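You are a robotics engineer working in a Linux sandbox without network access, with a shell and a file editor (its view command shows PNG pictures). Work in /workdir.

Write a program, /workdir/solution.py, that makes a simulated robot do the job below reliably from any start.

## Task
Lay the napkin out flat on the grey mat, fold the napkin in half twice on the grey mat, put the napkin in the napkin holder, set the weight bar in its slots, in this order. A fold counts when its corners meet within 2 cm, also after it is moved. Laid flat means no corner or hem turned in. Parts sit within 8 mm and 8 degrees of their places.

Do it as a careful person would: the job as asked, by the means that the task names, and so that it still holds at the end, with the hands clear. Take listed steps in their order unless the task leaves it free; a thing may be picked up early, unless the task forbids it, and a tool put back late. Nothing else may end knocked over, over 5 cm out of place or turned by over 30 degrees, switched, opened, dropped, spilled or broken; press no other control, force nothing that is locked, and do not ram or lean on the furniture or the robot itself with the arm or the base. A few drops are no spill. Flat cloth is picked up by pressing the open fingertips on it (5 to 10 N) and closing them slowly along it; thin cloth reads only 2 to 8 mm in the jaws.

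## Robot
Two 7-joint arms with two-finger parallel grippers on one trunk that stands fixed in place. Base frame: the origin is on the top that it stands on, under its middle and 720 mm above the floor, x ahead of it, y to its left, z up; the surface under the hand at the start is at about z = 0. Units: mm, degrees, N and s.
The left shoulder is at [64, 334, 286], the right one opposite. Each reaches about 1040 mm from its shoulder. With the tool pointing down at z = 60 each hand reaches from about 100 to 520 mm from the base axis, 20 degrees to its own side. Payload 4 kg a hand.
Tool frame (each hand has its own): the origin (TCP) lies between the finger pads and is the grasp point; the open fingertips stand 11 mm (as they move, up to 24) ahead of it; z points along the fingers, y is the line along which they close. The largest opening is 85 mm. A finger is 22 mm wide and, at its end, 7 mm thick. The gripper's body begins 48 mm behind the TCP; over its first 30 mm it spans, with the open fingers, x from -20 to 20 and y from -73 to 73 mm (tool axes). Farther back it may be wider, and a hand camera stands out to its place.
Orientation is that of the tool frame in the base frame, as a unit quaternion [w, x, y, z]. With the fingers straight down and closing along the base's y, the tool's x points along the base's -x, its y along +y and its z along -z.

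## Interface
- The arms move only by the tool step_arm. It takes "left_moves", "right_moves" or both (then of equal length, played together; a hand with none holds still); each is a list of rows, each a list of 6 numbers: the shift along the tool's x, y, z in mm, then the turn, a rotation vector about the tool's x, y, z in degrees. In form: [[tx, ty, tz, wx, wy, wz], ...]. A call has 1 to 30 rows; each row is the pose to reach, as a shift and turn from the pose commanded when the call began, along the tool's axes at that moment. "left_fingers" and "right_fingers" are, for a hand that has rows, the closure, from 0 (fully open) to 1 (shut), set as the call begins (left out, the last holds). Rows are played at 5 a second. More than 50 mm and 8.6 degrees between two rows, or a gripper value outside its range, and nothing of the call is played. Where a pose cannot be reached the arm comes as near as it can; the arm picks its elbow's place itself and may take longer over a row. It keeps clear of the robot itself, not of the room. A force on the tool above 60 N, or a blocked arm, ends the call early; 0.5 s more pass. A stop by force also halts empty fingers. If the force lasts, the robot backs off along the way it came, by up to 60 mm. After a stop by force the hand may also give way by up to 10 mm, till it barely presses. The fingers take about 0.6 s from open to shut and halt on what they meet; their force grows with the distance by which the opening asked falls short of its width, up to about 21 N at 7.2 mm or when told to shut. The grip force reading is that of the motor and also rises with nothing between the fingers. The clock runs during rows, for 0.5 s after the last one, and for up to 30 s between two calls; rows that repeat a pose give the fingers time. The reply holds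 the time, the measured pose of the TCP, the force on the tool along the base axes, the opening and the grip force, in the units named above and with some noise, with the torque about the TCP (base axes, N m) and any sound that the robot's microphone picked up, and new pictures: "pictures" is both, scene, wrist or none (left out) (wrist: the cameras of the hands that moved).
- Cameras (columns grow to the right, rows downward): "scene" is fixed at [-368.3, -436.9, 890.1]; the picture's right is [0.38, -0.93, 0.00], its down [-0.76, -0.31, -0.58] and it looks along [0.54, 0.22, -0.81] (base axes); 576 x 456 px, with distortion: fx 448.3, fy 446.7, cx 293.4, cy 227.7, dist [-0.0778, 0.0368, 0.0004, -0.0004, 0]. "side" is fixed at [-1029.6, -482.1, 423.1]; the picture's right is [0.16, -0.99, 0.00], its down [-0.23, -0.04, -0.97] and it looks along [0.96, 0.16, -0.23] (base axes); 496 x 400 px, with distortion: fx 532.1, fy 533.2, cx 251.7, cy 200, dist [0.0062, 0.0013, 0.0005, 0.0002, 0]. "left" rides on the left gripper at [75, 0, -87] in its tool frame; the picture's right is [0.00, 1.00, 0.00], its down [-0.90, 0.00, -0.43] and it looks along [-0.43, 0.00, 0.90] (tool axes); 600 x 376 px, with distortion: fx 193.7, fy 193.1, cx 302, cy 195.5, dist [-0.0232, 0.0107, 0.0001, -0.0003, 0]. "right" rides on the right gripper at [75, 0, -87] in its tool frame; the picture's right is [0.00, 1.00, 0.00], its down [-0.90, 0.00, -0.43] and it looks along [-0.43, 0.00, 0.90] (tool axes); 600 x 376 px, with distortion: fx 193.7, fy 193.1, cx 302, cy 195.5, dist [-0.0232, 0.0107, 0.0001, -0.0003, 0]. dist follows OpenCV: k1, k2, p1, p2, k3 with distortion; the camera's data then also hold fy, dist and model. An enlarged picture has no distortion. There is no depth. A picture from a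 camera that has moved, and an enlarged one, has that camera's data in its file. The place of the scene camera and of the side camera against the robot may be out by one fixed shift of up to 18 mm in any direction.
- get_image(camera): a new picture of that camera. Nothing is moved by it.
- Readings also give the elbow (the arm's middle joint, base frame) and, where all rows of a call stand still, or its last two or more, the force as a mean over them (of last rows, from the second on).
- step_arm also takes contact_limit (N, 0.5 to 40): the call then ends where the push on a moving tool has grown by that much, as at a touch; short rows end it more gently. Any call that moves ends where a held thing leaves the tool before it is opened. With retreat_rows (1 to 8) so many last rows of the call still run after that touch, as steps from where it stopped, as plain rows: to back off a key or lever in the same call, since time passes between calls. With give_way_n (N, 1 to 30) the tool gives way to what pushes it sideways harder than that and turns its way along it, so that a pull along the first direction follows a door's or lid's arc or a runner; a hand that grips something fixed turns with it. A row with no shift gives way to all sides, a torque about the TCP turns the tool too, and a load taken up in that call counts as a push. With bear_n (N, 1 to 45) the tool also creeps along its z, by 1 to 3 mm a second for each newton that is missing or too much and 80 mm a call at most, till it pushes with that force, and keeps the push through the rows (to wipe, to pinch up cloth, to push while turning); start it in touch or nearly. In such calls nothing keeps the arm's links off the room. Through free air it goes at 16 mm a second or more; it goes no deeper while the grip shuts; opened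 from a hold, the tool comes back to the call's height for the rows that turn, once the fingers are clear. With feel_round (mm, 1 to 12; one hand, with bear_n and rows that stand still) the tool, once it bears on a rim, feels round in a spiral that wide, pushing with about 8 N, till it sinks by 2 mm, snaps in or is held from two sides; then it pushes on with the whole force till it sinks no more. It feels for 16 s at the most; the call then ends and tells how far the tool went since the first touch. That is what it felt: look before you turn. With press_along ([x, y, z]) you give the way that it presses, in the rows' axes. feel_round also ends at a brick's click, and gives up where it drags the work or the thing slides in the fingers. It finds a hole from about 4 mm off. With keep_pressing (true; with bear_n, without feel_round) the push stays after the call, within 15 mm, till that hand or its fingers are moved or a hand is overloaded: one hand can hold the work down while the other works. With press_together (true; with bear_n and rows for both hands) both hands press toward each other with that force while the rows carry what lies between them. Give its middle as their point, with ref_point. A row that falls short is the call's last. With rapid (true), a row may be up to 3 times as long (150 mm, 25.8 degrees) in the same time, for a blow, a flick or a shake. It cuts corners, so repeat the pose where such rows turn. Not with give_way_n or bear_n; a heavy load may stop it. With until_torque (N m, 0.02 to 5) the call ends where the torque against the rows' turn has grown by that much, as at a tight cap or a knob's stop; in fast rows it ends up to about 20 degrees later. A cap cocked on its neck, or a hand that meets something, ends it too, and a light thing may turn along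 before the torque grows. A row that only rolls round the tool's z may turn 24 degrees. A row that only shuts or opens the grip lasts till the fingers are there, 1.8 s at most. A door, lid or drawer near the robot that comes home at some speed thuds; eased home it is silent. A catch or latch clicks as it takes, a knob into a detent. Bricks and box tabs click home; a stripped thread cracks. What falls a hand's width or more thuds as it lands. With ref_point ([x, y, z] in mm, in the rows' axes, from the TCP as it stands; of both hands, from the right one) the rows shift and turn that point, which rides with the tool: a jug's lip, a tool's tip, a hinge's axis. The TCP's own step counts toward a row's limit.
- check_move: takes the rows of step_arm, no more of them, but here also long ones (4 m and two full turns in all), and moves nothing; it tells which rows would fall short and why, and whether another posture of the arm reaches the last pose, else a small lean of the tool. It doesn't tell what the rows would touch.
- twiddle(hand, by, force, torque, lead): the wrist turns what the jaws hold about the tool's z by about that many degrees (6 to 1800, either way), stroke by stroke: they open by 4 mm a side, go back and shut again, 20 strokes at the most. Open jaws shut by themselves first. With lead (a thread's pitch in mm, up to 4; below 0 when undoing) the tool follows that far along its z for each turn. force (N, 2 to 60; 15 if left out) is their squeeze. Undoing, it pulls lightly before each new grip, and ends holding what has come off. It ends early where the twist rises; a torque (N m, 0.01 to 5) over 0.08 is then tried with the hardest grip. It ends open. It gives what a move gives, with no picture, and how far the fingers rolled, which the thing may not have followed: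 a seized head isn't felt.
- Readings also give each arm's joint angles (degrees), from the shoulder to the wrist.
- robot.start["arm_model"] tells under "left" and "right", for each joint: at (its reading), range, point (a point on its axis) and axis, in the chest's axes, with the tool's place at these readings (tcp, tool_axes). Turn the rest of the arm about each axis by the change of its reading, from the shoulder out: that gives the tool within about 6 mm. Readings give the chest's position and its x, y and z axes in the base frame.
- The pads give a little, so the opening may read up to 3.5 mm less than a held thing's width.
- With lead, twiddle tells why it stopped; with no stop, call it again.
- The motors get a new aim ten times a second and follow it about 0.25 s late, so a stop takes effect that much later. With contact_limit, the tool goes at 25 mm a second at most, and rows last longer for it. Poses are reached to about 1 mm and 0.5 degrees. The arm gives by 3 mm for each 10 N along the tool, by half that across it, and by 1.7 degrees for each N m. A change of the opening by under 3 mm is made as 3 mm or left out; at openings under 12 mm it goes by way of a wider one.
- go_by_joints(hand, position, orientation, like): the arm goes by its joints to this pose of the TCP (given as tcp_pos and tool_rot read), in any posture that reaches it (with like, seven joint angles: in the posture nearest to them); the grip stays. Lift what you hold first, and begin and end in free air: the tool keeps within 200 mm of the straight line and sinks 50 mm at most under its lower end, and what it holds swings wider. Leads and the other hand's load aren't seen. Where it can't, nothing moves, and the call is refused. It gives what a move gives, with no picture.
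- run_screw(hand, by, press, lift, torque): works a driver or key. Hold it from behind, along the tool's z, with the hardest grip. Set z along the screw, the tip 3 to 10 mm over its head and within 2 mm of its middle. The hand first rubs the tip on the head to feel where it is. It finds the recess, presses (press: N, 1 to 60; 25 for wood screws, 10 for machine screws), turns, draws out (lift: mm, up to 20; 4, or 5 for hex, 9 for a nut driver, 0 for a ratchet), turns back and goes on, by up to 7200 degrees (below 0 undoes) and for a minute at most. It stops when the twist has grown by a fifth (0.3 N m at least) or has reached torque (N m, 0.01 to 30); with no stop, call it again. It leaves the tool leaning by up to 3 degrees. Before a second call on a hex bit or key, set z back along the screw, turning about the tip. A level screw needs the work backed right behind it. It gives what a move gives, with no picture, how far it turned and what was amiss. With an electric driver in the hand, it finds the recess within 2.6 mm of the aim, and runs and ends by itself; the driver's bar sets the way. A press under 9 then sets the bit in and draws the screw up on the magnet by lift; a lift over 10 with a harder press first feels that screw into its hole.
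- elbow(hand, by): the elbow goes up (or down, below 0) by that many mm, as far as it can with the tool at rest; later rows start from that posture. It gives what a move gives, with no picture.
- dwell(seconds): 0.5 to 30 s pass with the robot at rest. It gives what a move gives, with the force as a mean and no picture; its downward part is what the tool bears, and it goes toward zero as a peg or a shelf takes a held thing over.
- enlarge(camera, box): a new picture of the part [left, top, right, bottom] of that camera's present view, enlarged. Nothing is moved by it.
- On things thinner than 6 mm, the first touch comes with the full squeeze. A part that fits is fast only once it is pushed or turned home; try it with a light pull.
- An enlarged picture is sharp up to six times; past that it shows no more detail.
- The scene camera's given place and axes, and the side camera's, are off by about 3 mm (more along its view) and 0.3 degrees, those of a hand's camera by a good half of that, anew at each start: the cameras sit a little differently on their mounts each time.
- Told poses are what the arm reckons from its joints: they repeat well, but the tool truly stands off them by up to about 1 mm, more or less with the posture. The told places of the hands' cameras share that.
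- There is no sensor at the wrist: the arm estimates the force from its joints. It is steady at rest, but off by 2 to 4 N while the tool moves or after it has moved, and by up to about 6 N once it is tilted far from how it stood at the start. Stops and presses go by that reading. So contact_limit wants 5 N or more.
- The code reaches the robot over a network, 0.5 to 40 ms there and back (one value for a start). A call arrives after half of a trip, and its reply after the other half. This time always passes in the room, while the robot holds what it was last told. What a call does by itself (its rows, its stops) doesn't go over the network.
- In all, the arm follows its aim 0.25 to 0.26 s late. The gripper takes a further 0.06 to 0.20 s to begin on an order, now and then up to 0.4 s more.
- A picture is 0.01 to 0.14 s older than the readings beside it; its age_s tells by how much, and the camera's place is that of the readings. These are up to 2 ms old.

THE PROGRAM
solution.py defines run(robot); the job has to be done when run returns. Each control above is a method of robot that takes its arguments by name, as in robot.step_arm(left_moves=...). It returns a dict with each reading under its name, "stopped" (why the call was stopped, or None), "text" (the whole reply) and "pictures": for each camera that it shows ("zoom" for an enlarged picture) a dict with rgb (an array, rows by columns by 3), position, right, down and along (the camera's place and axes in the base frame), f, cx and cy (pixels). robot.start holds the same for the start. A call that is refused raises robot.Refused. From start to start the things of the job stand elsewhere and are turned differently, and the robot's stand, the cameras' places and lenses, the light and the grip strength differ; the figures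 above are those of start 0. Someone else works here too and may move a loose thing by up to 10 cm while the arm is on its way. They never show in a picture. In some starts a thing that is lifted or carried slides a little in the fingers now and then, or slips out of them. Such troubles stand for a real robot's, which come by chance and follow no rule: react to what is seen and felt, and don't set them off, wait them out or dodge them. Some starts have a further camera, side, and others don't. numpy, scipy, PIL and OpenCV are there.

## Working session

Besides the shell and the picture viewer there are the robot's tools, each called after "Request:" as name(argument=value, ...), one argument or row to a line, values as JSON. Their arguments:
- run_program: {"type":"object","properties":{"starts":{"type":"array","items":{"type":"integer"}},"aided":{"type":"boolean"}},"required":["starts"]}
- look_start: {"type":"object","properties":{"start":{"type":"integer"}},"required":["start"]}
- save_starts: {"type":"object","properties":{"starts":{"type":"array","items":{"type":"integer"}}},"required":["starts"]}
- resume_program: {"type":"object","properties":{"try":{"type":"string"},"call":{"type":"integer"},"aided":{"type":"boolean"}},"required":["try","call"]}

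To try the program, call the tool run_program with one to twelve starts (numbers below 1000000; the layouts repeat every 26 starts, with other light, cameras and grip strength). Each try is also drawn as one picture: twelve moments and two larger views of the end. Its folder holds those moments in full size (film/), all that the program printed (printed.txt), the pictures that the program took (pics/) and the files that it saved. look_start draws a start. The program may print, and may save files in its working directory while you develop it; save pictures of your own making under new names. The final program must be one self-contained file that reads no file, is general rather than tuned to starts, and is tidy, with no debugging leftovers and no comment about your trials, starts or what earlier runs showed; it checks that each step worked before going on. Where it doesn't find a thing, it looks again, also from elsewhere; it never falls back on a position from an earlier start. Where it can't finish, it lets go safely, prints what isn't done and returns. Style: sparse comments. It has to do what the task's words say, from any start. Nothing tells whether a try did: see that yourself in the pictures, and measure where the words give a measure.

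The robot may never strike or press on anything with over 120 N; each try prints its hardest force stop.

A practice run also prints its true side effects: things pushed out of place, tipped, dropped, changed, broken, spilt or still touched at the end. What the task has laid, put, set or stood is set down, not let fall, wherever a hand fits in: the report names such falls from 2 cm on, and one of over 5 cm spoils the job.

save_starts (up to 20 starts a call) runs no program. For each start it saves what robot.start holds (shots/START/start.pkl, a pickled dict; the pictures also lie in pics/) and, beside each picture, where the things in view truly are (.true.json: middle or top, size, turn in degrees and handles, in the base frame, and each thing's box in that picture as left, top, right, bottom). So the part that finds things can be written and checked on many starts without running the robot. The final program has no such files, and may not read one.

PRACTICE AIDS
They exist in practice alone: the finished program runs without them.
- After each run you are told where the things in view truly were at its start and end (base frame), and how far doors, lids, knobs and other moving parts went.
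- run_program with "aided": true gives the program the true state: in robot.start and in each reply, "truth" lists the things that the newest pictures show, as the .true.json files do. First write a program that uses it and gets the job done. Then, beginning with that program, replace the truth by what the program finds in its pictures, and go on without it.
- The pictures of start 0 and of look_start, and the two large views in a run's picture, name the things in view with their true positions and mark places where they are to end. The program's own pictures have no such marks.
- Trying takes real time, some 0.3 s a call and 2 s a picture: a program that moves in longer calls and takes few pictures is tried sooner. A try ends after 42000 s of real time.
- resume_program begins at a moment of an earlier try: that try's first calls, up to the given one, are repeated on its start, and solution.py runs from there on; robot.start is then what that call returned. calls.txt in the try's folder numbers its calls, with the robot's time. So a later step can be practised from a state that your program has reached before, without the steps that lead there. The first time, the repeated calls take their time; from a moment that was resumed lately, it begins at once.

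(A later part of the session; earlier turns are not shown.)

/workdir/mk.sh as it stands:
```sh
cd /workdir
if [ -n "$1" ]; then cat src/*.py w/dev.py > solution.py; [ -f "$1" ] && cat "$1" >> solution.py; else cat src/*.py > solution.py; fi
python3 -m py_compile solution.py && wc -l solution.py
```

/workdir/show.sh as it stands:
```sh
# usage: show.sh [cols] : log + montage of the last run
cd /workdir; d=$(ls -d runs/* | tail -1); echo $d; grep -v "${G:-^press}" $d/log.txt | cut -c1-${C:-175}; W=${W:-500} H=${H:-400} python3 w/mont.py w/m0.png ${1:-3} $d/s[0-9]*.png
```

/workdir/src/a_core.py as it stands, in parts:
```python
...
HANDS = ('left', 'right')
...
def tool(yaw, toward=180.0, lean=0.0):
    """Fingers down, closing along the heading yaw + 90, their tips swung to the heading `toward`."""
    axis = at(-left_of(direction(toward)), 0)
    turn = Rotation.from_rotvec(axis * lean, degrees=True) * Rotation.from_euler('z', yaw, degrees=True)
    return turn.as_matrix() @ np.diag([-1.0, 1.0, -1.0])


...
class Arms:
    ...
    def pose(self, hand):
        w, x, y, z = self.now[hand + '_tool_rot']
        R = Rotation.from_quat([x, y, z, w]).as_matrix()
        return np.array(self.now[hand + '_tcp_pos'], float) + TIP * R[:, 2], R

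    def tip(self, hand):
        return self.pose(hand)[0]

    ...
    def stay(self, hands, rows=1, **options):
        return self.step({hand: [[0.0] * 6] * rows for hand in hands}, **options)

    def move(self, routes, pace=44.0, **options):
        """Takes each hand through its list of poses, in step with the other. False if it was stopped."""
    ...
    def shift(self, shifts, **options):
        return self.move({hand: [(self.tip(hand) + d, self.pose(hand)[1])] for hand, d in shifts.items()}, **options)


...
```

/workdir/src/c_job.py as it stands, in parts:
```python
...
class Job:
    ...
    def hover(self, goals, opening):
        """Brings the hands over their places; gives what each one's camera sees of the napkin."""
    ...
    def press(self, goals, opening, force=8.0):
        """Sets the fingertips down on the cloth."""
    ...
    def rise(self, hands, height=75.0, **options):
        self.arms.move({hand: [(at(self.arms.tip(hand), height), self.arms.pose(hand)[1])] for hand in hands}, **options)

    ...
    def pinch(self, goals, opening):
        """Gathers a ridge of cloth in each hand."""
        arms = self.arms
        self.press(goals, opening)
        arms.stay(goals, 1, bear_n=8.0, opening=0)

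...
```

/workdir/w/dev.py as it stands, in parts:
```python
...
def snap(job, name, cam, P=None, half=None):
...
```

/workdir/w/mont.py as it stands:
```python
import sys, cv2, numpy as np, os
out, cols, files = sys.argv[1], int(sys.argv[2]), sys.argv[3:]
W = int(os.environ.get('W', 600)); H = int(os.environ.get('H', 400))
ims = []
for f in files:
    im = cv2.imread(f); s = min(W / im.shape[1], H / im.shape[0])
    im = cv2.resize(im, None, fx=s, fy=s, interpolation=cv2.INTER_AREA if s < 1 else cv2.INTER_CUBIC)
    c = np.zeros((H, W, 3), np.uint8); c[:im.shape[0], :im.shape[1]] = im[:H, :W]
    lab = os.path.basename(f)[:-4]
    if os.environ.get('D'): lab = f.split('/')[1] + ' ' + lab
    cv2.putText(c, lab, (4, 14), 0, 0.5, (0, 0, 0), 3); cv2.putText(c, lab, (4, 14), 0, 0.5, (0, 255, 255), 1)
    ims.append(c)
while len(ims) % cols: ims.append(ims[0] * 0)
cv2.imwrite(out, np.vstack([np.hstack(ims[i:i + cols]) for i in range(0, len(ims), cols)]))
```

```bash
cd /workdir && W=650 H=420 G=xxx sh show.sh 2
```

```text
runs/045_start12
run:7            t79.0 r16 l[383,68,19] F[0,-1,2] w2.0 r[374,-291,17] F[0,0,0] w1.6 | [[417,75,1],[403,-298,1],[373,-296,17],[383,73,18]] 0.5 33.0
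run:1            t80.5 r20 l[383,68,19] F[0,-2,2] w84.8 r[374,-291,18] F[0,0,0] w85.2 | [[417,75,1],[405,-298,1],[384,-297,10],[405,72,3]] 0.5 15.0
run:15           t84.0 r26 l[442,67,60] F[0,1,1] w84.8 r[435,-292,60] F[0,-1,-1] w85.2 | [[416,75,1],[411,-297,1],[405,-294,9],[411,72,2]] 0.51 16.0
hover:2          t85.6 r29 l[442,67,60] F[1,1,1] w84.8 r[377,-287,75] F[-1,-2,1] w66.4 | [[416,75,1],[411,-297,1],[405,-294,9],[411,72,2]] 0.51 16.0
press:4          t87.0 r31 l[442,67,60] F[0,1,1] w84.8 r[377,-288,-3] F[0,0,0] w66.4 | [[416,75,1],[411,-297,1],[405,-293,9],[411,72,2]] 0.51 16.0
press:2          t87.9 r34 l[442,67,60] F[0,1,1] w84.8 r[379,-287,-5] F[1,-2,7] w67.6 | [[416,75,1],[411,-296,0],[405,-293,9],[411,72,2]] 0.51 16.0
pinch:1          t93.4 r61 l[442,67,60] F[1,1,1] w84.8 r[377,-286,2] F[0,0,7] w4.8 | [[412,75,1],[382,-293,0],[379,-288,16],[407,72,2]] 0.47 32.0
run:1            t94.9 r66 l[442,67,60] F[0,1,1] w84.8 r[378,-286,2] F[0,0,0] w60.0 | [[412,75,1],[405,-295,1],[405,-294,12],[407,72,2]] 0.49 21.0
run:15           t98.6 r70 l[442,67,60] F[0,1,1] w84.8 r[385,-351,58] F[0,0,-2] w60.0 | [[412,75,1],[405,-295,1],[405,-294,12],[407,72,2]] 0.49 21.0
```

View /workdir/w/m0.png

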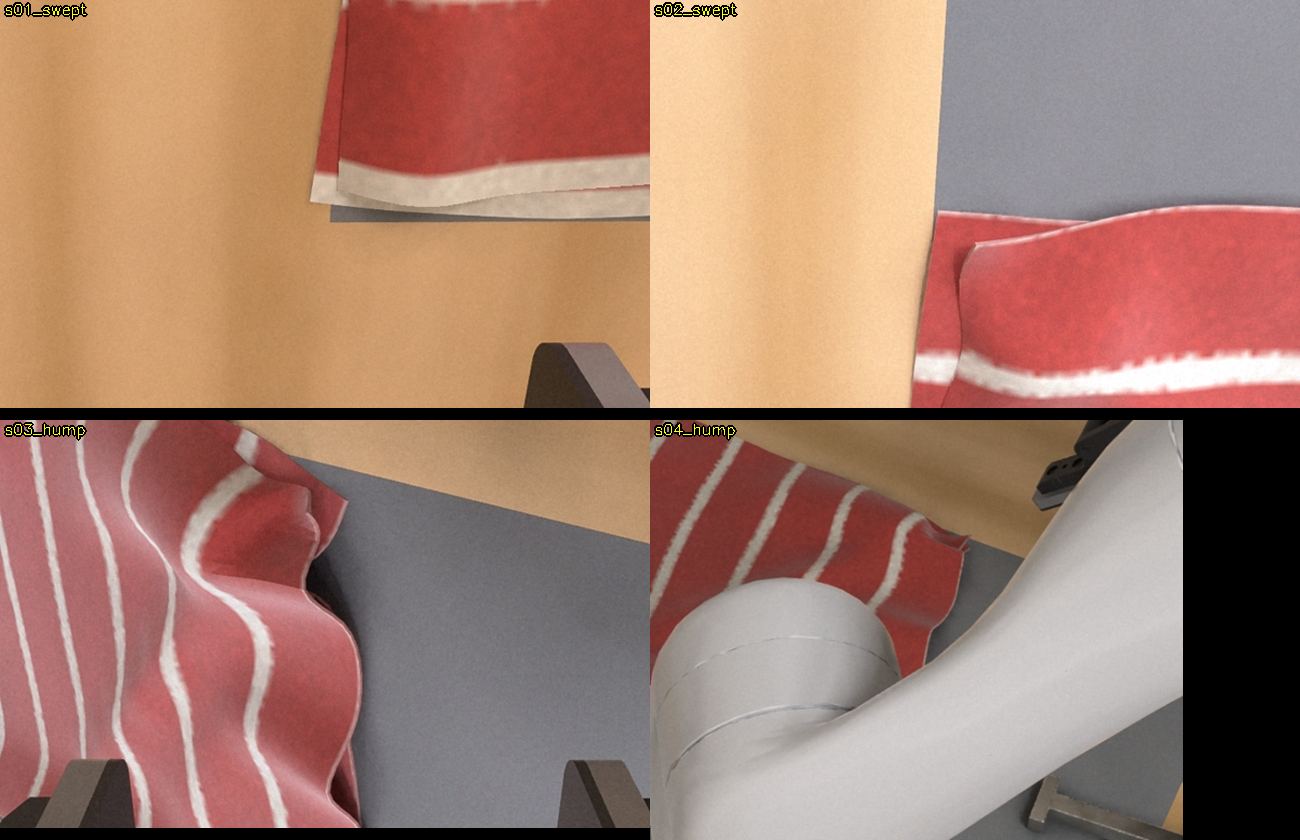

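```bash
cd /workdir; tail -1 runs/045_start12/calls.txt; cat > w/e1.py <<'EOF'
def run(robot):
    job=Job(robot); arms=job.arms
    arms.move({'right':[((389,-370,45),tool(90,90,25))]})
    snap(job,'tent','right',(389,-295,10),50)
    W=36; R=tool(179.9,90,45)
    def low(x,y,z):
        return np.array([x,y,z+7*0.707])+W/2*np.array([0,0.707,0.707]),R
    arms.move({'right':[low(389,-330,30),low(389,-305,1)]},opening=W,pace=25)
    snap(job,'before','right',(389,-295,10),50)
    arms.move({'right':[low(389,-277,1)]},pace=10)
    snap(job,'in','right',(389,-295,10),50)
    snap(job,'in','side',(389,-295,10),60)
    arms.shift({'right':(0,-12,0)},opening=0)
    arms.stay(['right'],1)
    snap(job,'shut','right',(389,-295,10),50)
    arms.shift({'right':(0,10,30)},pace=15)
    snap(job,'lift','right',arms.tip('right'),50)
    snap(job,'lift','side',arms.tip('right'),60)
EOF
sh mk.sh w/e1.py
```

```text
64 98.6 s enlarge
577 solution.py
```

Request:
resume_program(
  try="045_start12",
  call=64,
  aided=true,
)

```text
start 12: the program ran to its end; ended at 109 s after 19 calls; force stops 0; side effects: nh napkin is still touched; picture: runs/046_start12/film.png
truly, at the start (base frame, mm): napkin middle [193.0, -150.0, 11.0], its own corners [[129.0, 37.0, 1.0], [25.0, -216.0, 1.0], [153.0, -303.0, 2.0], [294.0, -48.0, 3.0]], 53% lying open; grey mat top [182.0, -180.0, 0.0], turned -90.0 degrees; napkin holder top [100.0, -580.0, 4.0], turned -90.0 degrees; weight bar middle [278.0, -510.0, 17.0], turned 93.0 degrees; napkin holder middle [100.0, -580.0, 21.0], turned -90.0 degrees
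truly, at the end (base frame, mm): napkin middle [330.0, -117.0, 4.0], its own corners [[412.0, 75.0, 1.0], [415.0, -292.0, 1.0], [396.0, -273.0, 56.0], [407.0, 72.0, 2.0]], 49% lying open; grey mat top [182.0, -180.0, 0.0], turned -90.0 degrees; napkin holder top [100.0, -580.0, 4.0], turned -90.0 degrees; weight bar middle [278.0, -510.0, 17.0], turned 93.0 degrees; plate rack leaflet middle [404.0, 120.0, -172.0], turned -90.0 degrees; fittings case leaflet middle [404.0, -480.0, -172.0], turned -90.0 degrees; napkin holder middle [100.0, -580.0, 21.0], turned -90.0 degrees
```

```bash
cd /workdir && W=480 H=320 G=xxx sh show.sh 3
```

```text
runs/046_start12
run:12           t101.6 r70 l[442,67,60] F[0,1,1] w84.8 r[389,-370,45] F[0,2,-2] w60.0 | [[412,75,1],[405,-295,1],[405,-294,12],[407,72,2]] 0.49 21.0
run:14           t104.9 r73 l[442,67,60] F[0,1,1] w84.8 r[388,-292,19] F[1,1,-1] w36.0 | [[412,75,1],[405,-295,1],[405,-294,12],[407,72,2]] 0.49 21.0
run:3            t106.1 r76 l[442,67,60] F[0,1,1] w84.8 r[389,-264,19] F[1,2,-2] w36.0 | [[412,75,1],[406,-286,1],[394,-285,20],[407,72,2]] 0.49 32.0
run:1            t106.9 r81 l[442,67,60] F[0,1,1] w84.8 r[389,-277,20] F[2,4,-3] w1.6 | [[412,75,1],[411,-292,4],[396,-284,27],[407,72,2]] 0.49 27.0
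run:1            t107.6 r84 l[442,67,60] F[0,1,1] w84.8 r[389,-277,20] F[2,4,-3] w1.6 | [[412,75,1],[411,-292,5],[396,-284,27],[407,72,2]] 0.49 27.0
run:3            t108.8 r89 l[442,67,60] F[0,1,1] w84.8 r[390,-266,49] F[1,1,-2] w1.6 | [[412,75,1],[415,-292,1],[396,-273,56],[407,72,2]] 0.49 56.0
```

View /workdir/w/m0.png

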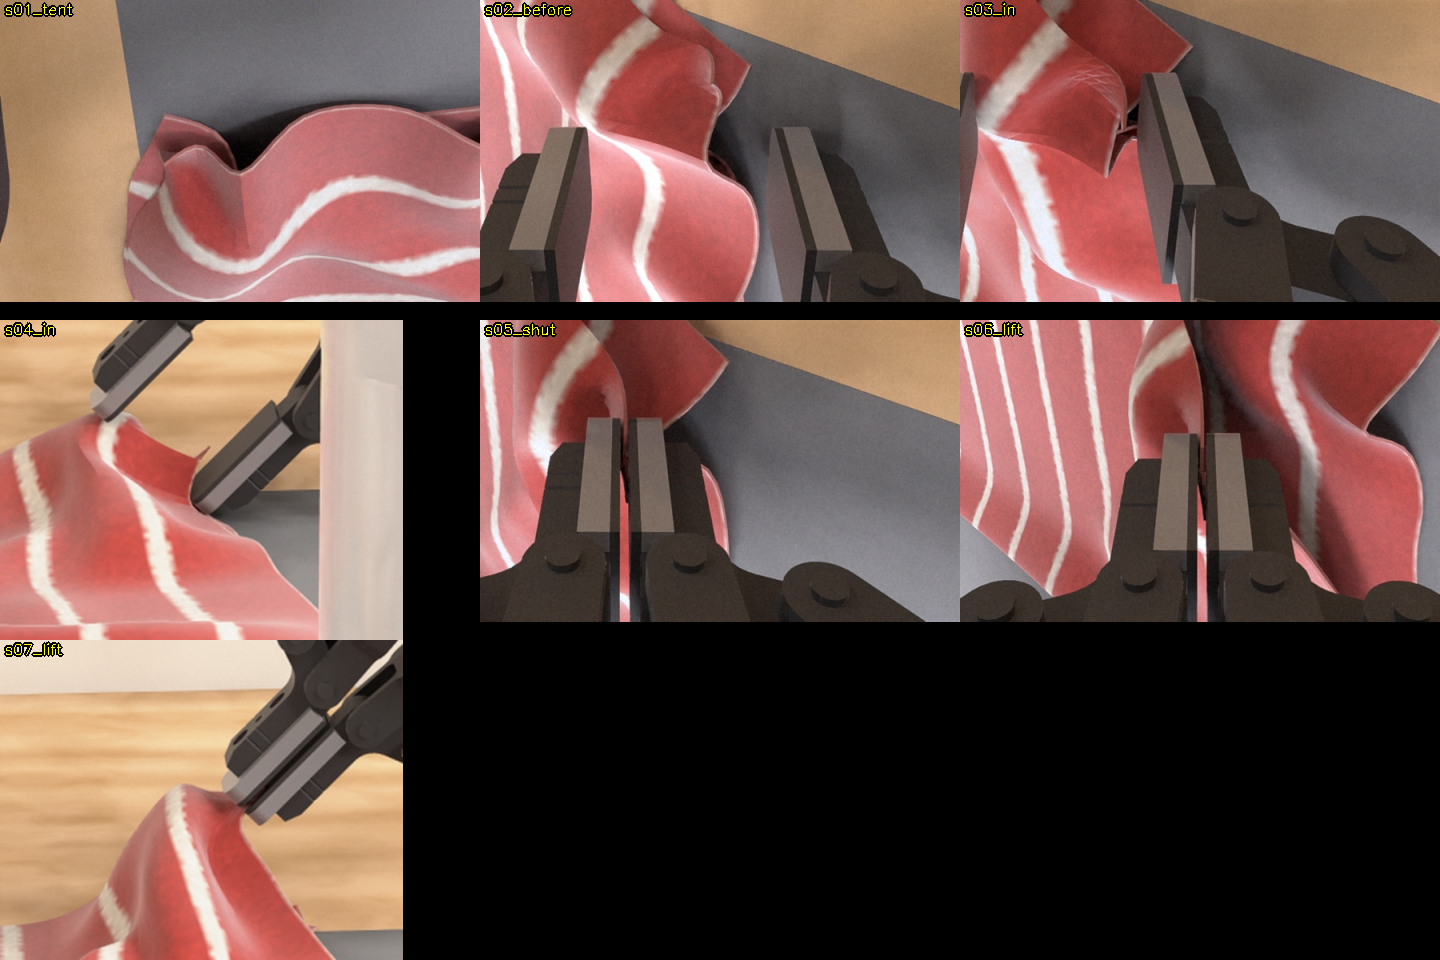

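```bash
cd /workdir; cut -c1-175 runs/039_start12/log.txt; W=480 H=380 python3 w/mont.py w/m0.png 3 runs/039_start12/s[0-9]*.png
```

```text
run:11           t116.9 r82 l[237,70,341] F[1,1,2] w3.2 r[394,70,340] F[0,1,0] w2.8 | [[227,71,343],[223,86,27],[221,106,25],[229,70,340]] 0.06 371.0
run:15           t121.7 r119 l[234,-206,104] F[2,2,2] w3.2 r[394,-204,103] F[-1,-1,-2] w2.8 | [[224,-206,106],[225,39,1],[227,56,1],[227,-206,104]] 0.36 134.0
run:10           t124.3 r142 l[235,-13,15] F[1,0,1] w3.2 r[394,-14,14] F[-1,-2,1] w2.8 | [[225,-13,17],[224,38,1],[227,56,1],[228,-13,14]] 0.27 45.0
run:1            t125.6 r151 l[235,-13,15] F[0,0,1] w66.0 r[394,-14,13] F[0,-1,0] w66.0 | [[226,22,12],[225,38,1],[227,56,1],[233,6,3]] 0.26 33.0
run:3            t126.9 r157 l[235,-14,80] F[0,2,2] w66.0 r[395,-14,79] F[0,0,-1] w66.0 | [[228,28,11],[225,38,1],[227,56,1],[233,6,3]] 0.26 33.0
```

View /workdir/w/m0.png

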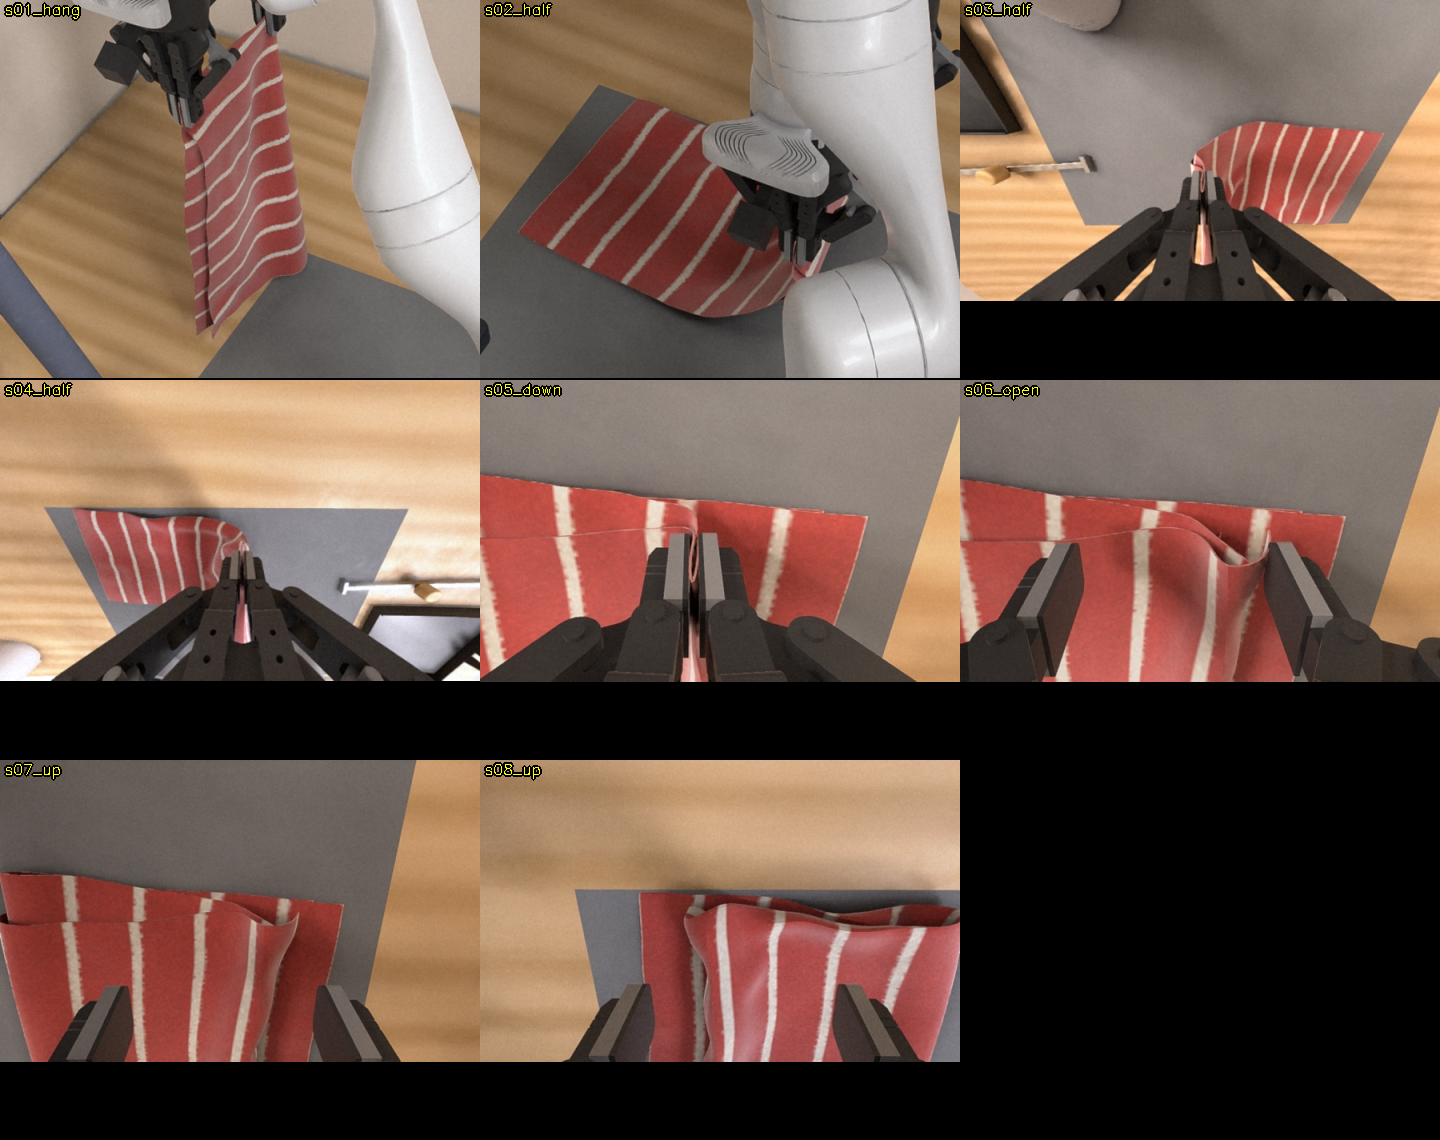

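```bash
cd /workdir; sed -n 1,8p runs/045_start12/calls.txt | head -3; grep -n "84.0" runs/045_start12/calls.txt; cat > w/e1.py <<'EOF'
def run(robot):
    job=Job(robot); arms=job.arms
    X={'left':236,'right':401}; R={'left':tool(0),'right':tool(179.9)}
    arms.move({'left':[((300,0,110),tool(45)),((236,-200,90),tool(0))],'right':[((410,-290,90),tool(135)),((401,-250,90),R['right'])]},opening=70)
    goal=lambda y:{h:(np.array([X[h],y]),R[h]) for h in HANDS}
    hem=-297
    job.press(goal(hem+47),70)
    arms.shift({h:(0,33,0) for h in HANDS},pace=12,bear_n=8.0,opening=0)
    arms.stay(HANDS,1)
    snap(job,'crimp','right',arms.tip('right'),50); snap(job,'crimp','left',arms.tip('left'),50)
    y=arms.tip('right')[1]
    arms.stay(HANDS,1,opening=60)
    job.rise(HANDS,60)
    snap(job,'tent','right',(401,y-15,5),50); snap(job,'tent','left',(236,y-15,5),50)
    arms.stay(HANDS,1,opening=0)
    job.press(goal(y-10),0)
    job.rise(HANDS,60)
    snap(job,'iron','right',(401,y-30,5),50); snap(job,'iron','left',(236,y-30,5),50)
EOF
sh mk.sh w/e1.py
```

```text
1 2.9 s step_arm
2 3.0 s enlarge
3 6.7 s step_arm
50:50 84.0 s step_arm
51:51 84.0 s get_image
577 solution.py
```

Request:
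resume_program(
  try="045_start12",
  call=50,
  aided=true,
)

```text
start 12: the program ran to its end; ended at 101 s after 23 calls; force stops 0; side effects: none; picture: runs/047_start12/film.png
truly, at the start (base frame, mm): napkin middle [193.0, -150.0, 11.0], its own corners [[129.0, 37.0, 1.0], [25.0, -216.0, 1.0], [153.0, -303.0, 2.0], [294.0, -48.0, 3.0]], 53% lying open; grey mat top [182.0, -180.0, 0.0], turned -90.0 degrees; napkin holder top [100.0, -580.0, 4.0], turned -90.0 degrees; weight bar middle [278.0, -510.0, 17.0], turned 93.0 degrees; napkin holder middle [100.0, -580.0, 21.0], turned -90.0 degrees
truly, at the end (base frame, mm): napkin middle [320.0, -102.0, 4.0], its own corners [[407.0, 78.0, 1.0], [415.0, -262.0, 1.0], [396.0, -248.0, 15.0], [402.0, 75.0, 2.0]], 46% lying open; grey mat top [182.0, -180.0, 0.0], turned -90.0 degrees; napkin holder top [100.0, -580.0, 4.0], turned -90.0 degrees; weight bar middle [278.0, -510.0, 17.0], turned 93.0 degrees; napkin holder middle [100.0, -580.0, 21.0], turned -90.0 degrees; fittings case leaflet middle [404.0, -480.0, -172.0], turned -90.0 degrees
```

```bash
cd /workdir && W=600 H=380 G=xxx sh show.sh 2
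```

```text
runs/047_start12
run:12           t87.1 r26 l[237,-201,90] F[-1,4,0] w70.0 r[402,-250,90] F[1,0,0] w70.4 | [[416,75,1],[411,-297,1],[405,-294,9],[411,72,2]] 0.51 16.0
press:5          t88.7 r29 l[237,-251,-5] F[0,1,0] w70.0 r[400,-250,-6] F[0,1,1] w70.4 | [[416,75,1],[412,-297,0],[407,-295,1],[411,72,2]] 0.51 15.0
press:2          t89.6 r32 l[237,-251,-6] F[-1,1,7] w70.8 r[401,-250,-6] F[-2,1,7] w70.8 | [[416,75,1],[412,-297,0],[407,-295,1],[411,72,2]] 0.51 15.0
run:3            t91.7 r43 l[239,-223,1] F[1,-1,19] w3.6 r[403,-216,2] F[0,2,24] w4.4 | [[407,78,1],[413,-245,1],[410,-230,1],[402,75,2]] 0.44 31.0
run:1            t92.5 r47 l[239,-223,1] F[1,-1,19] w3.6 r[403,-216,2] F[0,2,24] w4.4 | [[407,78,1],[413,-245,1],[410,-230,1],[402,75,2]] 0.44 31.0
run:1            t94.8 r63 l[239,-223,2] F[0,2,0] w60.0 r[403,-216,2] F[0,1,0] w59.6 | [[407,78,1],[411,-259,1],[408,-243,7],[402,75,2]] 0.46 30.0
rise:2           t95.9 r65 l[238,-218,47] F[0,2,2] w60.0 r[400,-217,50] F[1,-1,1] w59.6 | [[407,78,1],[411,-259,1],[408,-243,7],[402,75,2]] 0.46 30.0
run:1            t97.7 r69 l[238,-218,47] F[0,2,2] w0.0 r[400,-217,50] F[2,-1,1] w0.0 | [[407,78,1],[411,-259,1],[408,-243,7],[402,75,2]] 0.46 30.0
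press:3          t98.8 r72 l[236,-226,1] F[0,2,0] w0.0 r[402,-226,2] F[1,-1,5] w0.0 | [[407,78,1],[415,-262,1],[387,-247,2],[402,75,2]] 0.46 26.0
press:2          t99.7 r77 l[236,-227,1] F[0,3,7] w0.0 r[402,-226,2] F[0,-1,7] w0.0 | [[407,78,1],[415,-262,1],[387,-247,2],[402,75,2]] 0.46 26.0
rise:2           t100.8 r80 l[235,-227,56] F[1,1,1] w0.0 r[402,-226,58] F[0,-1,-1] w0.0 | [[407,78,1],[415,-262,1],[396,-248,15],[402,75,2]] 0.46 26.0
```

View /workdir/w/m0.png

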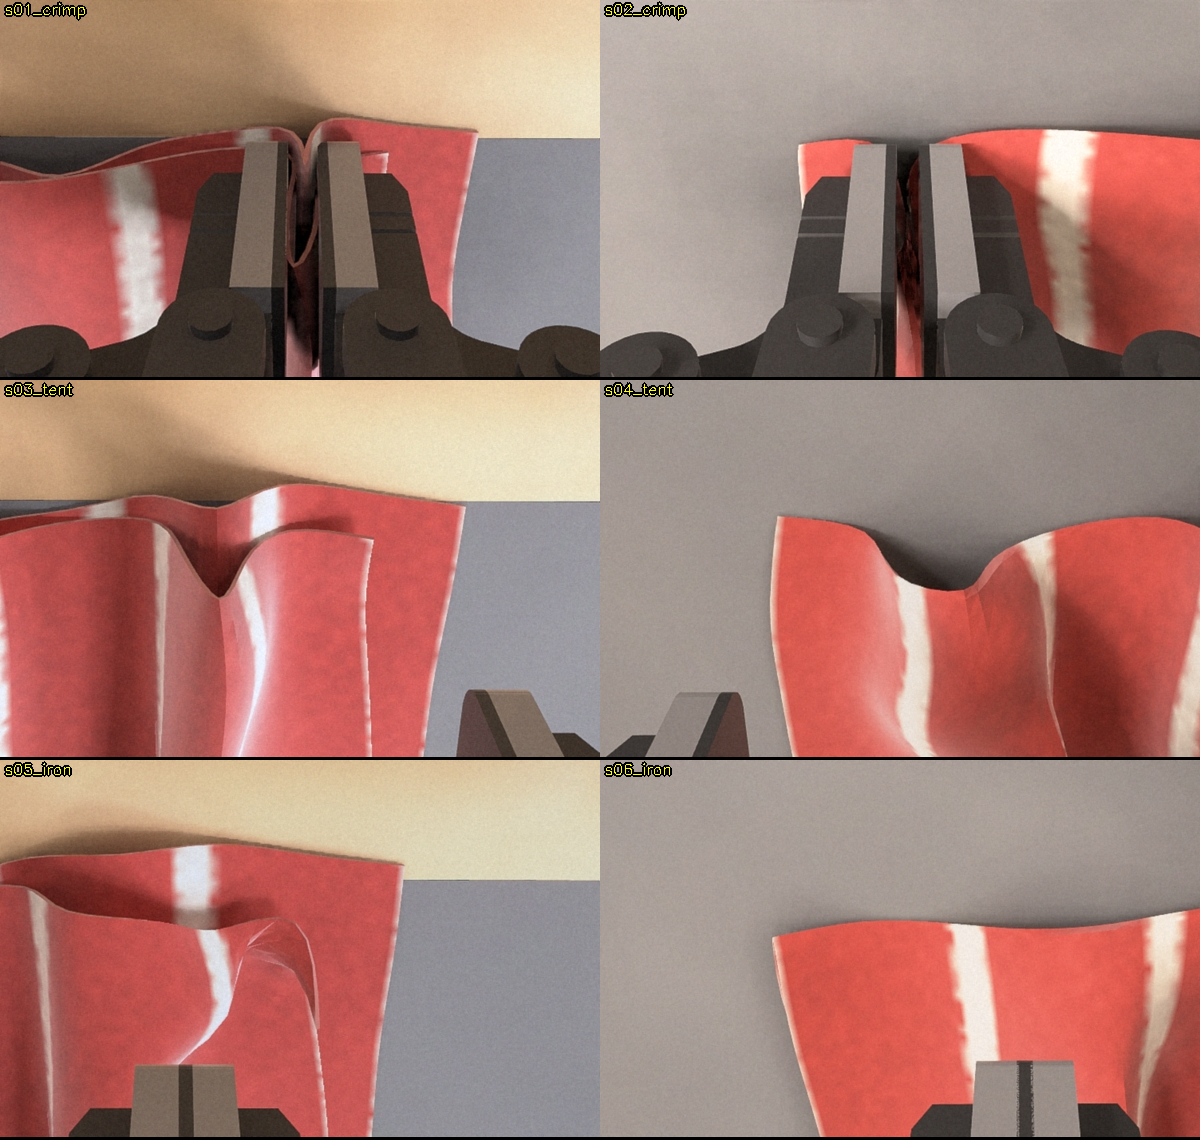

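```bash
cd /workdir; cat > w/e1.py <<'EOF'
def run(robot):
    job=Job(robot); arms=job.arms
    c=np.array([411.,-297])
    goal={'right':(c+np.array([5-42,9]),tool(90,180,1.8))}
    job.hover(goal,84)
    job.pinch(goal,84)
    snap(job,'shut','right',arms.tip('right'),50)
    arms.stay(goal,1,opening=70)
    arms.move({'right':[(arms.pose('right')[0]+[0,0,60],tool(90)),((385,-365,45),tool(90,90,25))]})
    snap(job,'tent','right',(385,-295,10),50)
    job.arms.move({'right':[((385,-330,60),tool(90))]})
    snap(job,'tent','right',(385,-295,10),50)
EOF
sh mk.sh w/e1.py
```

```text
571 solution.py
```

Request:
resume_program(
  try="045_start12",
  call=50,
  aided=true,
)

```text
start 12: the program ran to its end; ended at 96 s after 13 calls; force stops 0; side effects: none; picture: runs/048_start12/film.png
truly, at the start (base frame, mm): napkin middle [193.0, -150.0, 11.0], its own corners [[129.0, 37.0, 1.0], [25.0, -216.0, 1.0], [153.0, -303.0, 2.0], [294.0, -48.0, 3.0]], 53% lying open; grey mat top [182.0, -180.0, 0.0], turned -90.0 degrees; napkin holder top [100.0, -580.0, 4.0], turned -90.0 degrees; weight bar middle [278.0, -510.0, 17.0], turned 93.0 degrees; napkin holder middle [100.0, -580.0, 21.0], turned -90.0 degrees
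truly, at the end (base frame, mm): napkin middle [331.0, -119.0, 3.0], its own corners [[410.0, 77.0, 1.0], [377.0, -286.0, 1.0], [392.0, -293.0, 11.0], [408.0, 71.0, 2.0]], 49% lying open; grey mat top [182.0, -180.0, 0.0], turned -90.0 degrees; napkin holder top [100.0, -580.0, 4.0], turned -90.0 degrees; weight bar middle [278.0, -510.0, 17.0], turned 93.0 degrees; plate rack leaflet middle [404.0, 120.0, -172.0], turned -90.0 degrees; fittings case leaflet middle [404.0, -480.0, -172.0], turned -90.0 degrees; napkin holder middle [100.0, -580.0, 21.0], turned -90.0 degrees
```

```bash
cd /workdir && W=500 H=320 G=xxx sh show.sh 3
```

```text
runs/048_start12
hover:2          t85.0 r27 l[442,67,60] F[0,1,1] w84.8 r[374,-287,75] F[0,-1,0] w85.2 | [[416,75,1],[411,-297,1],[405,-294,9],[411,72,2]] 0.51 16.0
press:4          t86.3 r29 l[442,67,60] F[0,1,1] w84.8 r[375,-288,-9] F[-1,2,1] w85.2 | [[416,75,1],[411,-297,1],[405,-294,9],[411,72,2]] 0.51 16.0
press:2          t87.3 r32 l[442,67,60] F[0,1,1] w84.8 r[375,-287,-12] F[-1,1,7] w85.6 | [[416,75,1],[411,-296,1],[405,-294,9],[411,72,2]] 0.51 16.0
pinch:1          t90.8 r47 l[442,67,60] F[0,1,1] w84.8 r[376,-288,2] F[0,0,7] w3.2 | [[410,77,1],[377,-287,2],[378,-289,16],[408,71,2]] 0.46 37.0
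run:1            t93.0 r59 l[442,67,60] F[0,1,1] w84.8 r[376,-288,2] F[-1,1,1] w70.8 | [[410,77,1],[375,-286,1],[390,-293,11],[408,71,2]] 0.48 29.0
run:6            t94.8 r62 l[442,67,60] F[1,1,1] w84.8 r[385,-365,42] F[-1,1,-2] w70.8 | [[410,77,1],[377,-286,1],[392,-293,11],[408,71,2]] 0.49 29.0
run:4            t96.2 r64 l[442,67,60] F[0,1,1] w84.8 r[385,-330,60] F[1,-1,0] w70.8 | [[410,77,1],[377,-286,1],[392,-293,11],[408,71,2]] 0.49 29.0
```

View /workdir/w/m0.png

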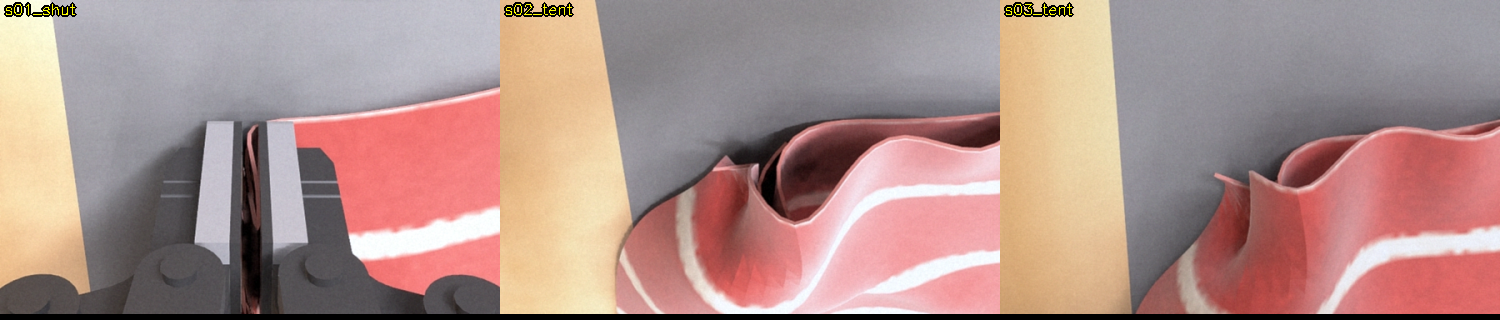

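```bash
cd /workdir; cat > w/e1.py <<'EOF'
def run(robot):
    job=Job(robot); arms=job.arms
    arms.move({'left':[((300,0,110),tool(45)),((236,-200,90),tool(0))],'right':[((410,-290,90),tool(135)),((401,-280,75),tool(179.9))]},opening=36,pictures='wrist')
    goal={'left':(np.array([234.,-299+12]),tool(0,90,1.5)),'right':(np.array([399.,-295+12]),tool(179.9))}
    job.hover(goal,36)
    snap(job,'over','left',(230,-295,5),60)
    job.pinch(goal,36)
    snap(job,'grip','left',arms.tip('left'),50); snap(job,'grip','right',arms.tip('right'),50)
    xs={'left':234,'right':400}
    def both(*stations):
        return {h:[((xs[h],y,z),tool(0 if h=='left' else 179.9,90,lean)) for y,z,lean in stations] for h in HANDS}
    arms.move(both((-275,40,0)),pace=20)
    arms.move(both((-220,110,0),(-130,140,0)),pace=28)
    snap(job,'mid','side',(300,-120,60),170)
    arms.move(both((-30,110,0),(42,25,0)),pace=28)
    snap(job,'down','side',(300,-30,20),170)
    arms.stay(HANDS,1,opening=60)
    arms.move(both((42,130,0)))
    snap(job,'up','right',(330,-30,5),170)
    snap(job,'up','left',(330,-30,5),170)
    snap(job,'up','scene',(330,-30,5),170)
EOF
sh mk.sh w/e1.py
```

```text
580 solution.py
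```

Request:
resume_program(
  try="045_start12",
  call=50,
  aided=true,
)

```text
start 12: the program ran to its end; ended at 101 s after 26 calls; force stops 0; side effects: none; picture: runs/049_start12/film.png
truly, at the start (base frame, mm): napkin middle [193.0, -150.0, 11.0], its own corners [[129.0, 37.0, 1.0], [25.0, -216.0, 1.0], [153.0, -303.0, 2.0], [294.0, -48.0, 3.0]], 53% lying open; grey mat top [182.0, -180.0, 0.0], turned -90.0 degrees; napkin holder top [100.0, -580.0, 4.0], turned -90.0 degrees; weight bar middle [278.0, -510.0, 17.0], turned 93.0 degrees; napkin holder middle [100.0, -580.0, 21.0], turned -90.0 degrees
truly, at the end (base frame, mm): napkin middle [307.0, -30.0, 5.0], its own corners [[406.0, 65.0, 1.0], [240.0, -121.0, 11.0], [380.0, 38.0, 29.0], [403.0, 61.0, 2.0]], 24% lying open; grey mat top [182.0, -180.0, 0.0], turned -90.0 degrees; napkin holder top [100.0, -580.0, 4.0], turned -90.0 degrees; weight bar middle [278.0, -510.0, 17.0], turned 93.0 degrees; plate rack leaflet middle [404.0, 120.0, -172.0], turned -90.0 degrees
```

```bash
cd /workdir && W=500 H=360 sh show.sh 3
```

```text
runs/049_start12
run:12           t87.0 r30 l[237,-201,89] F[0,4,-1] w36.0 r[402,-279,75] F[1,0,0] w35.6 | [[416,75,1],[411,-297,1],[405,-294,9],[411,72,2]] 0.51 16.0
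hover:2          t87.9 r31 l[235,-287,76] F[1,2,2] w36.0 r[399,-283,76] F[1,0,-1] w35.6 | [[416,75,1],[411,-297,1],[405,-294,9],[411,72,2]] 0.51 16.0
pinch:1          t92.5 r49 l[235,-289,2] F[0,2,12] w2.0 r[399,-282,2] F[-1,1,9] w1.6 | [[405,66,1],[404,-309,1],[398,-282,27],[399,62,2]] 0.5 27.0
run:3            t93.7 r58 l[233,-273,34] F[0,2,1] w2.0 r[399,-276,37] F[-1,-1,-3] w1.6 | [[405,65,1],[379,-310,1],[398,-276,61],[400,62,2]] 0.49 61.0
run:8            t95.8 r68 l[234,-130,141] F[1,2,2] w2.0 r[400,-130,140] F[0,-1,1] w1.6 | [[406,65,1],[248,-199,1],[399,-130,165],[400,61,2]] 0.33 165.0
run:8            t97.9 r80 l[234,42,24] F[3,1,3] w2.0 r[400,43,26] F[-4,1,1] w1.6 | [[406,65,1],[240,-122,11],[399,43,51],[400,61,2]] 0.24 51.0
run:1            t99.3 r87 l[233,42,25] F[1,0,3] w59.6 r[401,42,26] F[-1,0,1] w60.8 | [[406,65,1],[240,-121,11],[385,20,27],[403,61,2]] 0.24 33.0
run:3            t101.1 r92 l[234,42,130] F[-2,1,0] w59.6 r[400,41,129] F[0,-1,-1] w60.8 | [[406,65,1],[240,-121,11],[380,38,29],[403,61,2]] 0.24 41.0
```

View /workdir/w/m0.png

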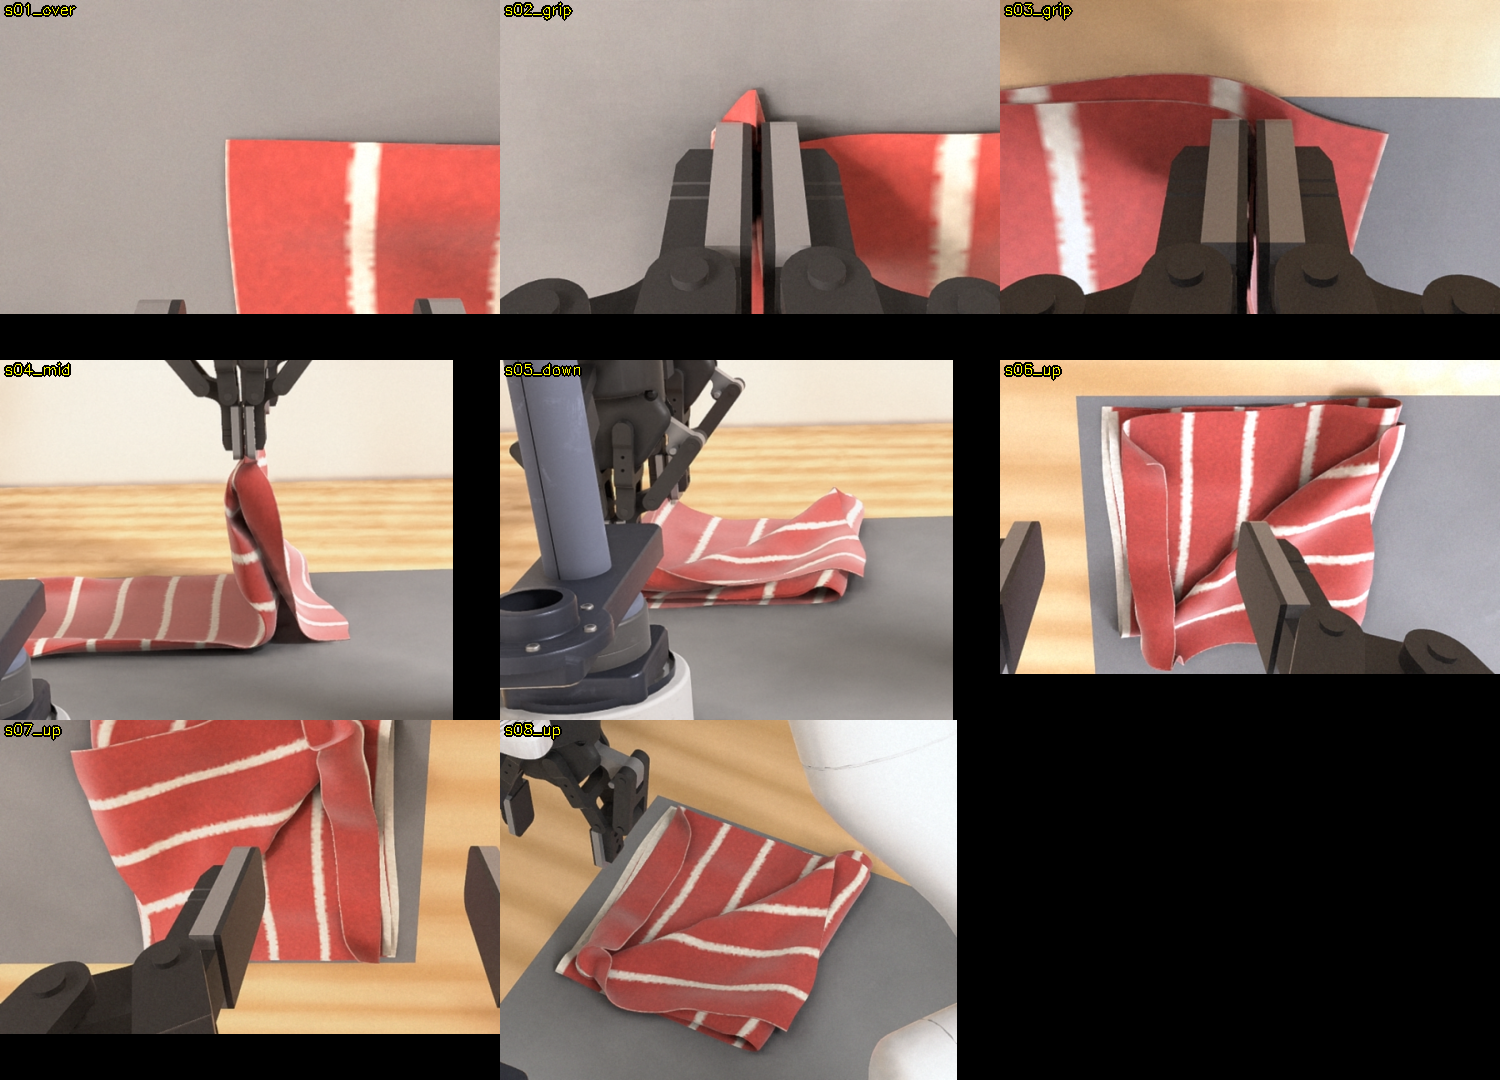

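```bash
cd /workdir; cat > w/e1.py <<'EOF'
def run(robot):
    job=Job(robot); arms=job.arms
    xs={'left':214,'right':368}
    def both(*stations):
        return {h:[((xs[h],y,z),tool(0 if h=='left' else 180,90,lean)) for y,z,lean in stations] for h in HANDS}
    arms.move(both((-155,50,0)),opening=0)
    arms.move(both((-155,5,0)),pace=20)
    for y in (-190,-215,-240):
        arms.move(both((y,5,0)),pace=10)
        snap(job,'mid','side',(300,-200,20),80)
    arms.move(both((-265,5,0),(-275,30,0),(-250,90,0)),pace=15)
    snap(job,'up','side',(300,-200,20),80)
    snap(job,'up','right',(380,-230,10),90)
    snap(job,'up','left',(220,-230,10),90)
EOF
sh mk.sh w/e1.py
```

```text
573 solution.py
```

Request:
resume_program(
  try="041_start12",
  call=84,
  aided=true,
)

```text
start 12: the program ran to its end; ended at 131 s after 15 calls; force stops 0; side effects: none; picture: runs/050_start12/film.png
truly, at the start (base frame, mm): napkin middle [193.0, -150.0, 11.0], its own corners [[129.0, 37.0, 1.0], [25.0, -216.0, 1.0], [153.0, -303.0, 2.0], [294.0, -48.0, 3.0]], 53% lying open; grey mat top [182.0, -180.0, 0.0], turned -90.0 degrees; napkin holder top [100.0, -580.0, 4.0], turned -90.0 degrees; weight bar middle [278.0, -510.0, 17.0], turned 93.0 degrees; napkin holder middle [100.0, -580.0, 21.0], turned -90.0 degrees
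truly, at the end (base frame, mm): napkin middle [289.0, -190.0, 4.0], its own corners [[206.0, -290.0, 15.0], [205.0, -280.0, 2.0], [209.0, -283.0, 1.0], [208.0, -280.0, 11.0]], 26% lying open; grey mat top [182.0, -180.0, 0.0], turned -90.0 degrees; napkin holder top [100.0, -580.0, 4.0], turned -90.0 degrees; weight bar middle [278.0, -510.0, 17.0], turned 93.0 degrees; napkin holder middle [100.0, -580.0, 21.0], turned -90.0 degrees; fittings case leaflet middle [404.0, -480.0, -172.0], turned -90.0 degrees
```

```bash
cd /workdir && W=500 H=380 sh show.sh 3
```

```text
runs/050_start12
run:2            t123.9 r2 l[213,-155,48] F[0,2,1] w0.0 r[368,-154,50] F[0,-2,0] w0.0 | [[204,-190,8],[204,-243,1],[208,-250,1],[209,-179,6]] 0.26 29.0
run:3            t125.1 r5 l[213,-155,5] F[1,0,2] w0.0 r[368,-155,5] F[-1,-1,0] w0.0 | [[204,-190,8],[204,-243,1],[208,-250,1],[209,-179,6]] 0.26 26.0
run:4            t126.4 r10 l[214,-190,6] F[0,1,1] w0.0 r[368,-190,5] F[-1,2,0] w0.0 | [[204,-197,8],[205,-246,3],[208,-251,1],[211,-180,5]] 0.26 30.0
run:3            t127.6 r16 l[214,-215,5] F[-1,1,2] w0.0 r[368,-215,5] F[-2,1,1] w0.0 | [[209,-222,9],[204,-247,3],[207,-251,1],[212,-188,17]] 0.26 31.0
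run:3            t128.9 r22 l[214,-240,5] F[-1,2,1] w0.0 r[368,-240,5] F[1,1,1] w0.0 | [[207,-247,11],[205,-263,1],[209,-266,1],[220,-227,34]] 0.26 34.0
run:9            t131.2 r30 l[214,-250,90] F[0,0,1] w0.0 r[368,-250,91] F[1,-1,-1] w0.0 | [[206,-290,15],[205,-280,2],[209,-283,1],[208,-280,11]] 0.26 23.0
```

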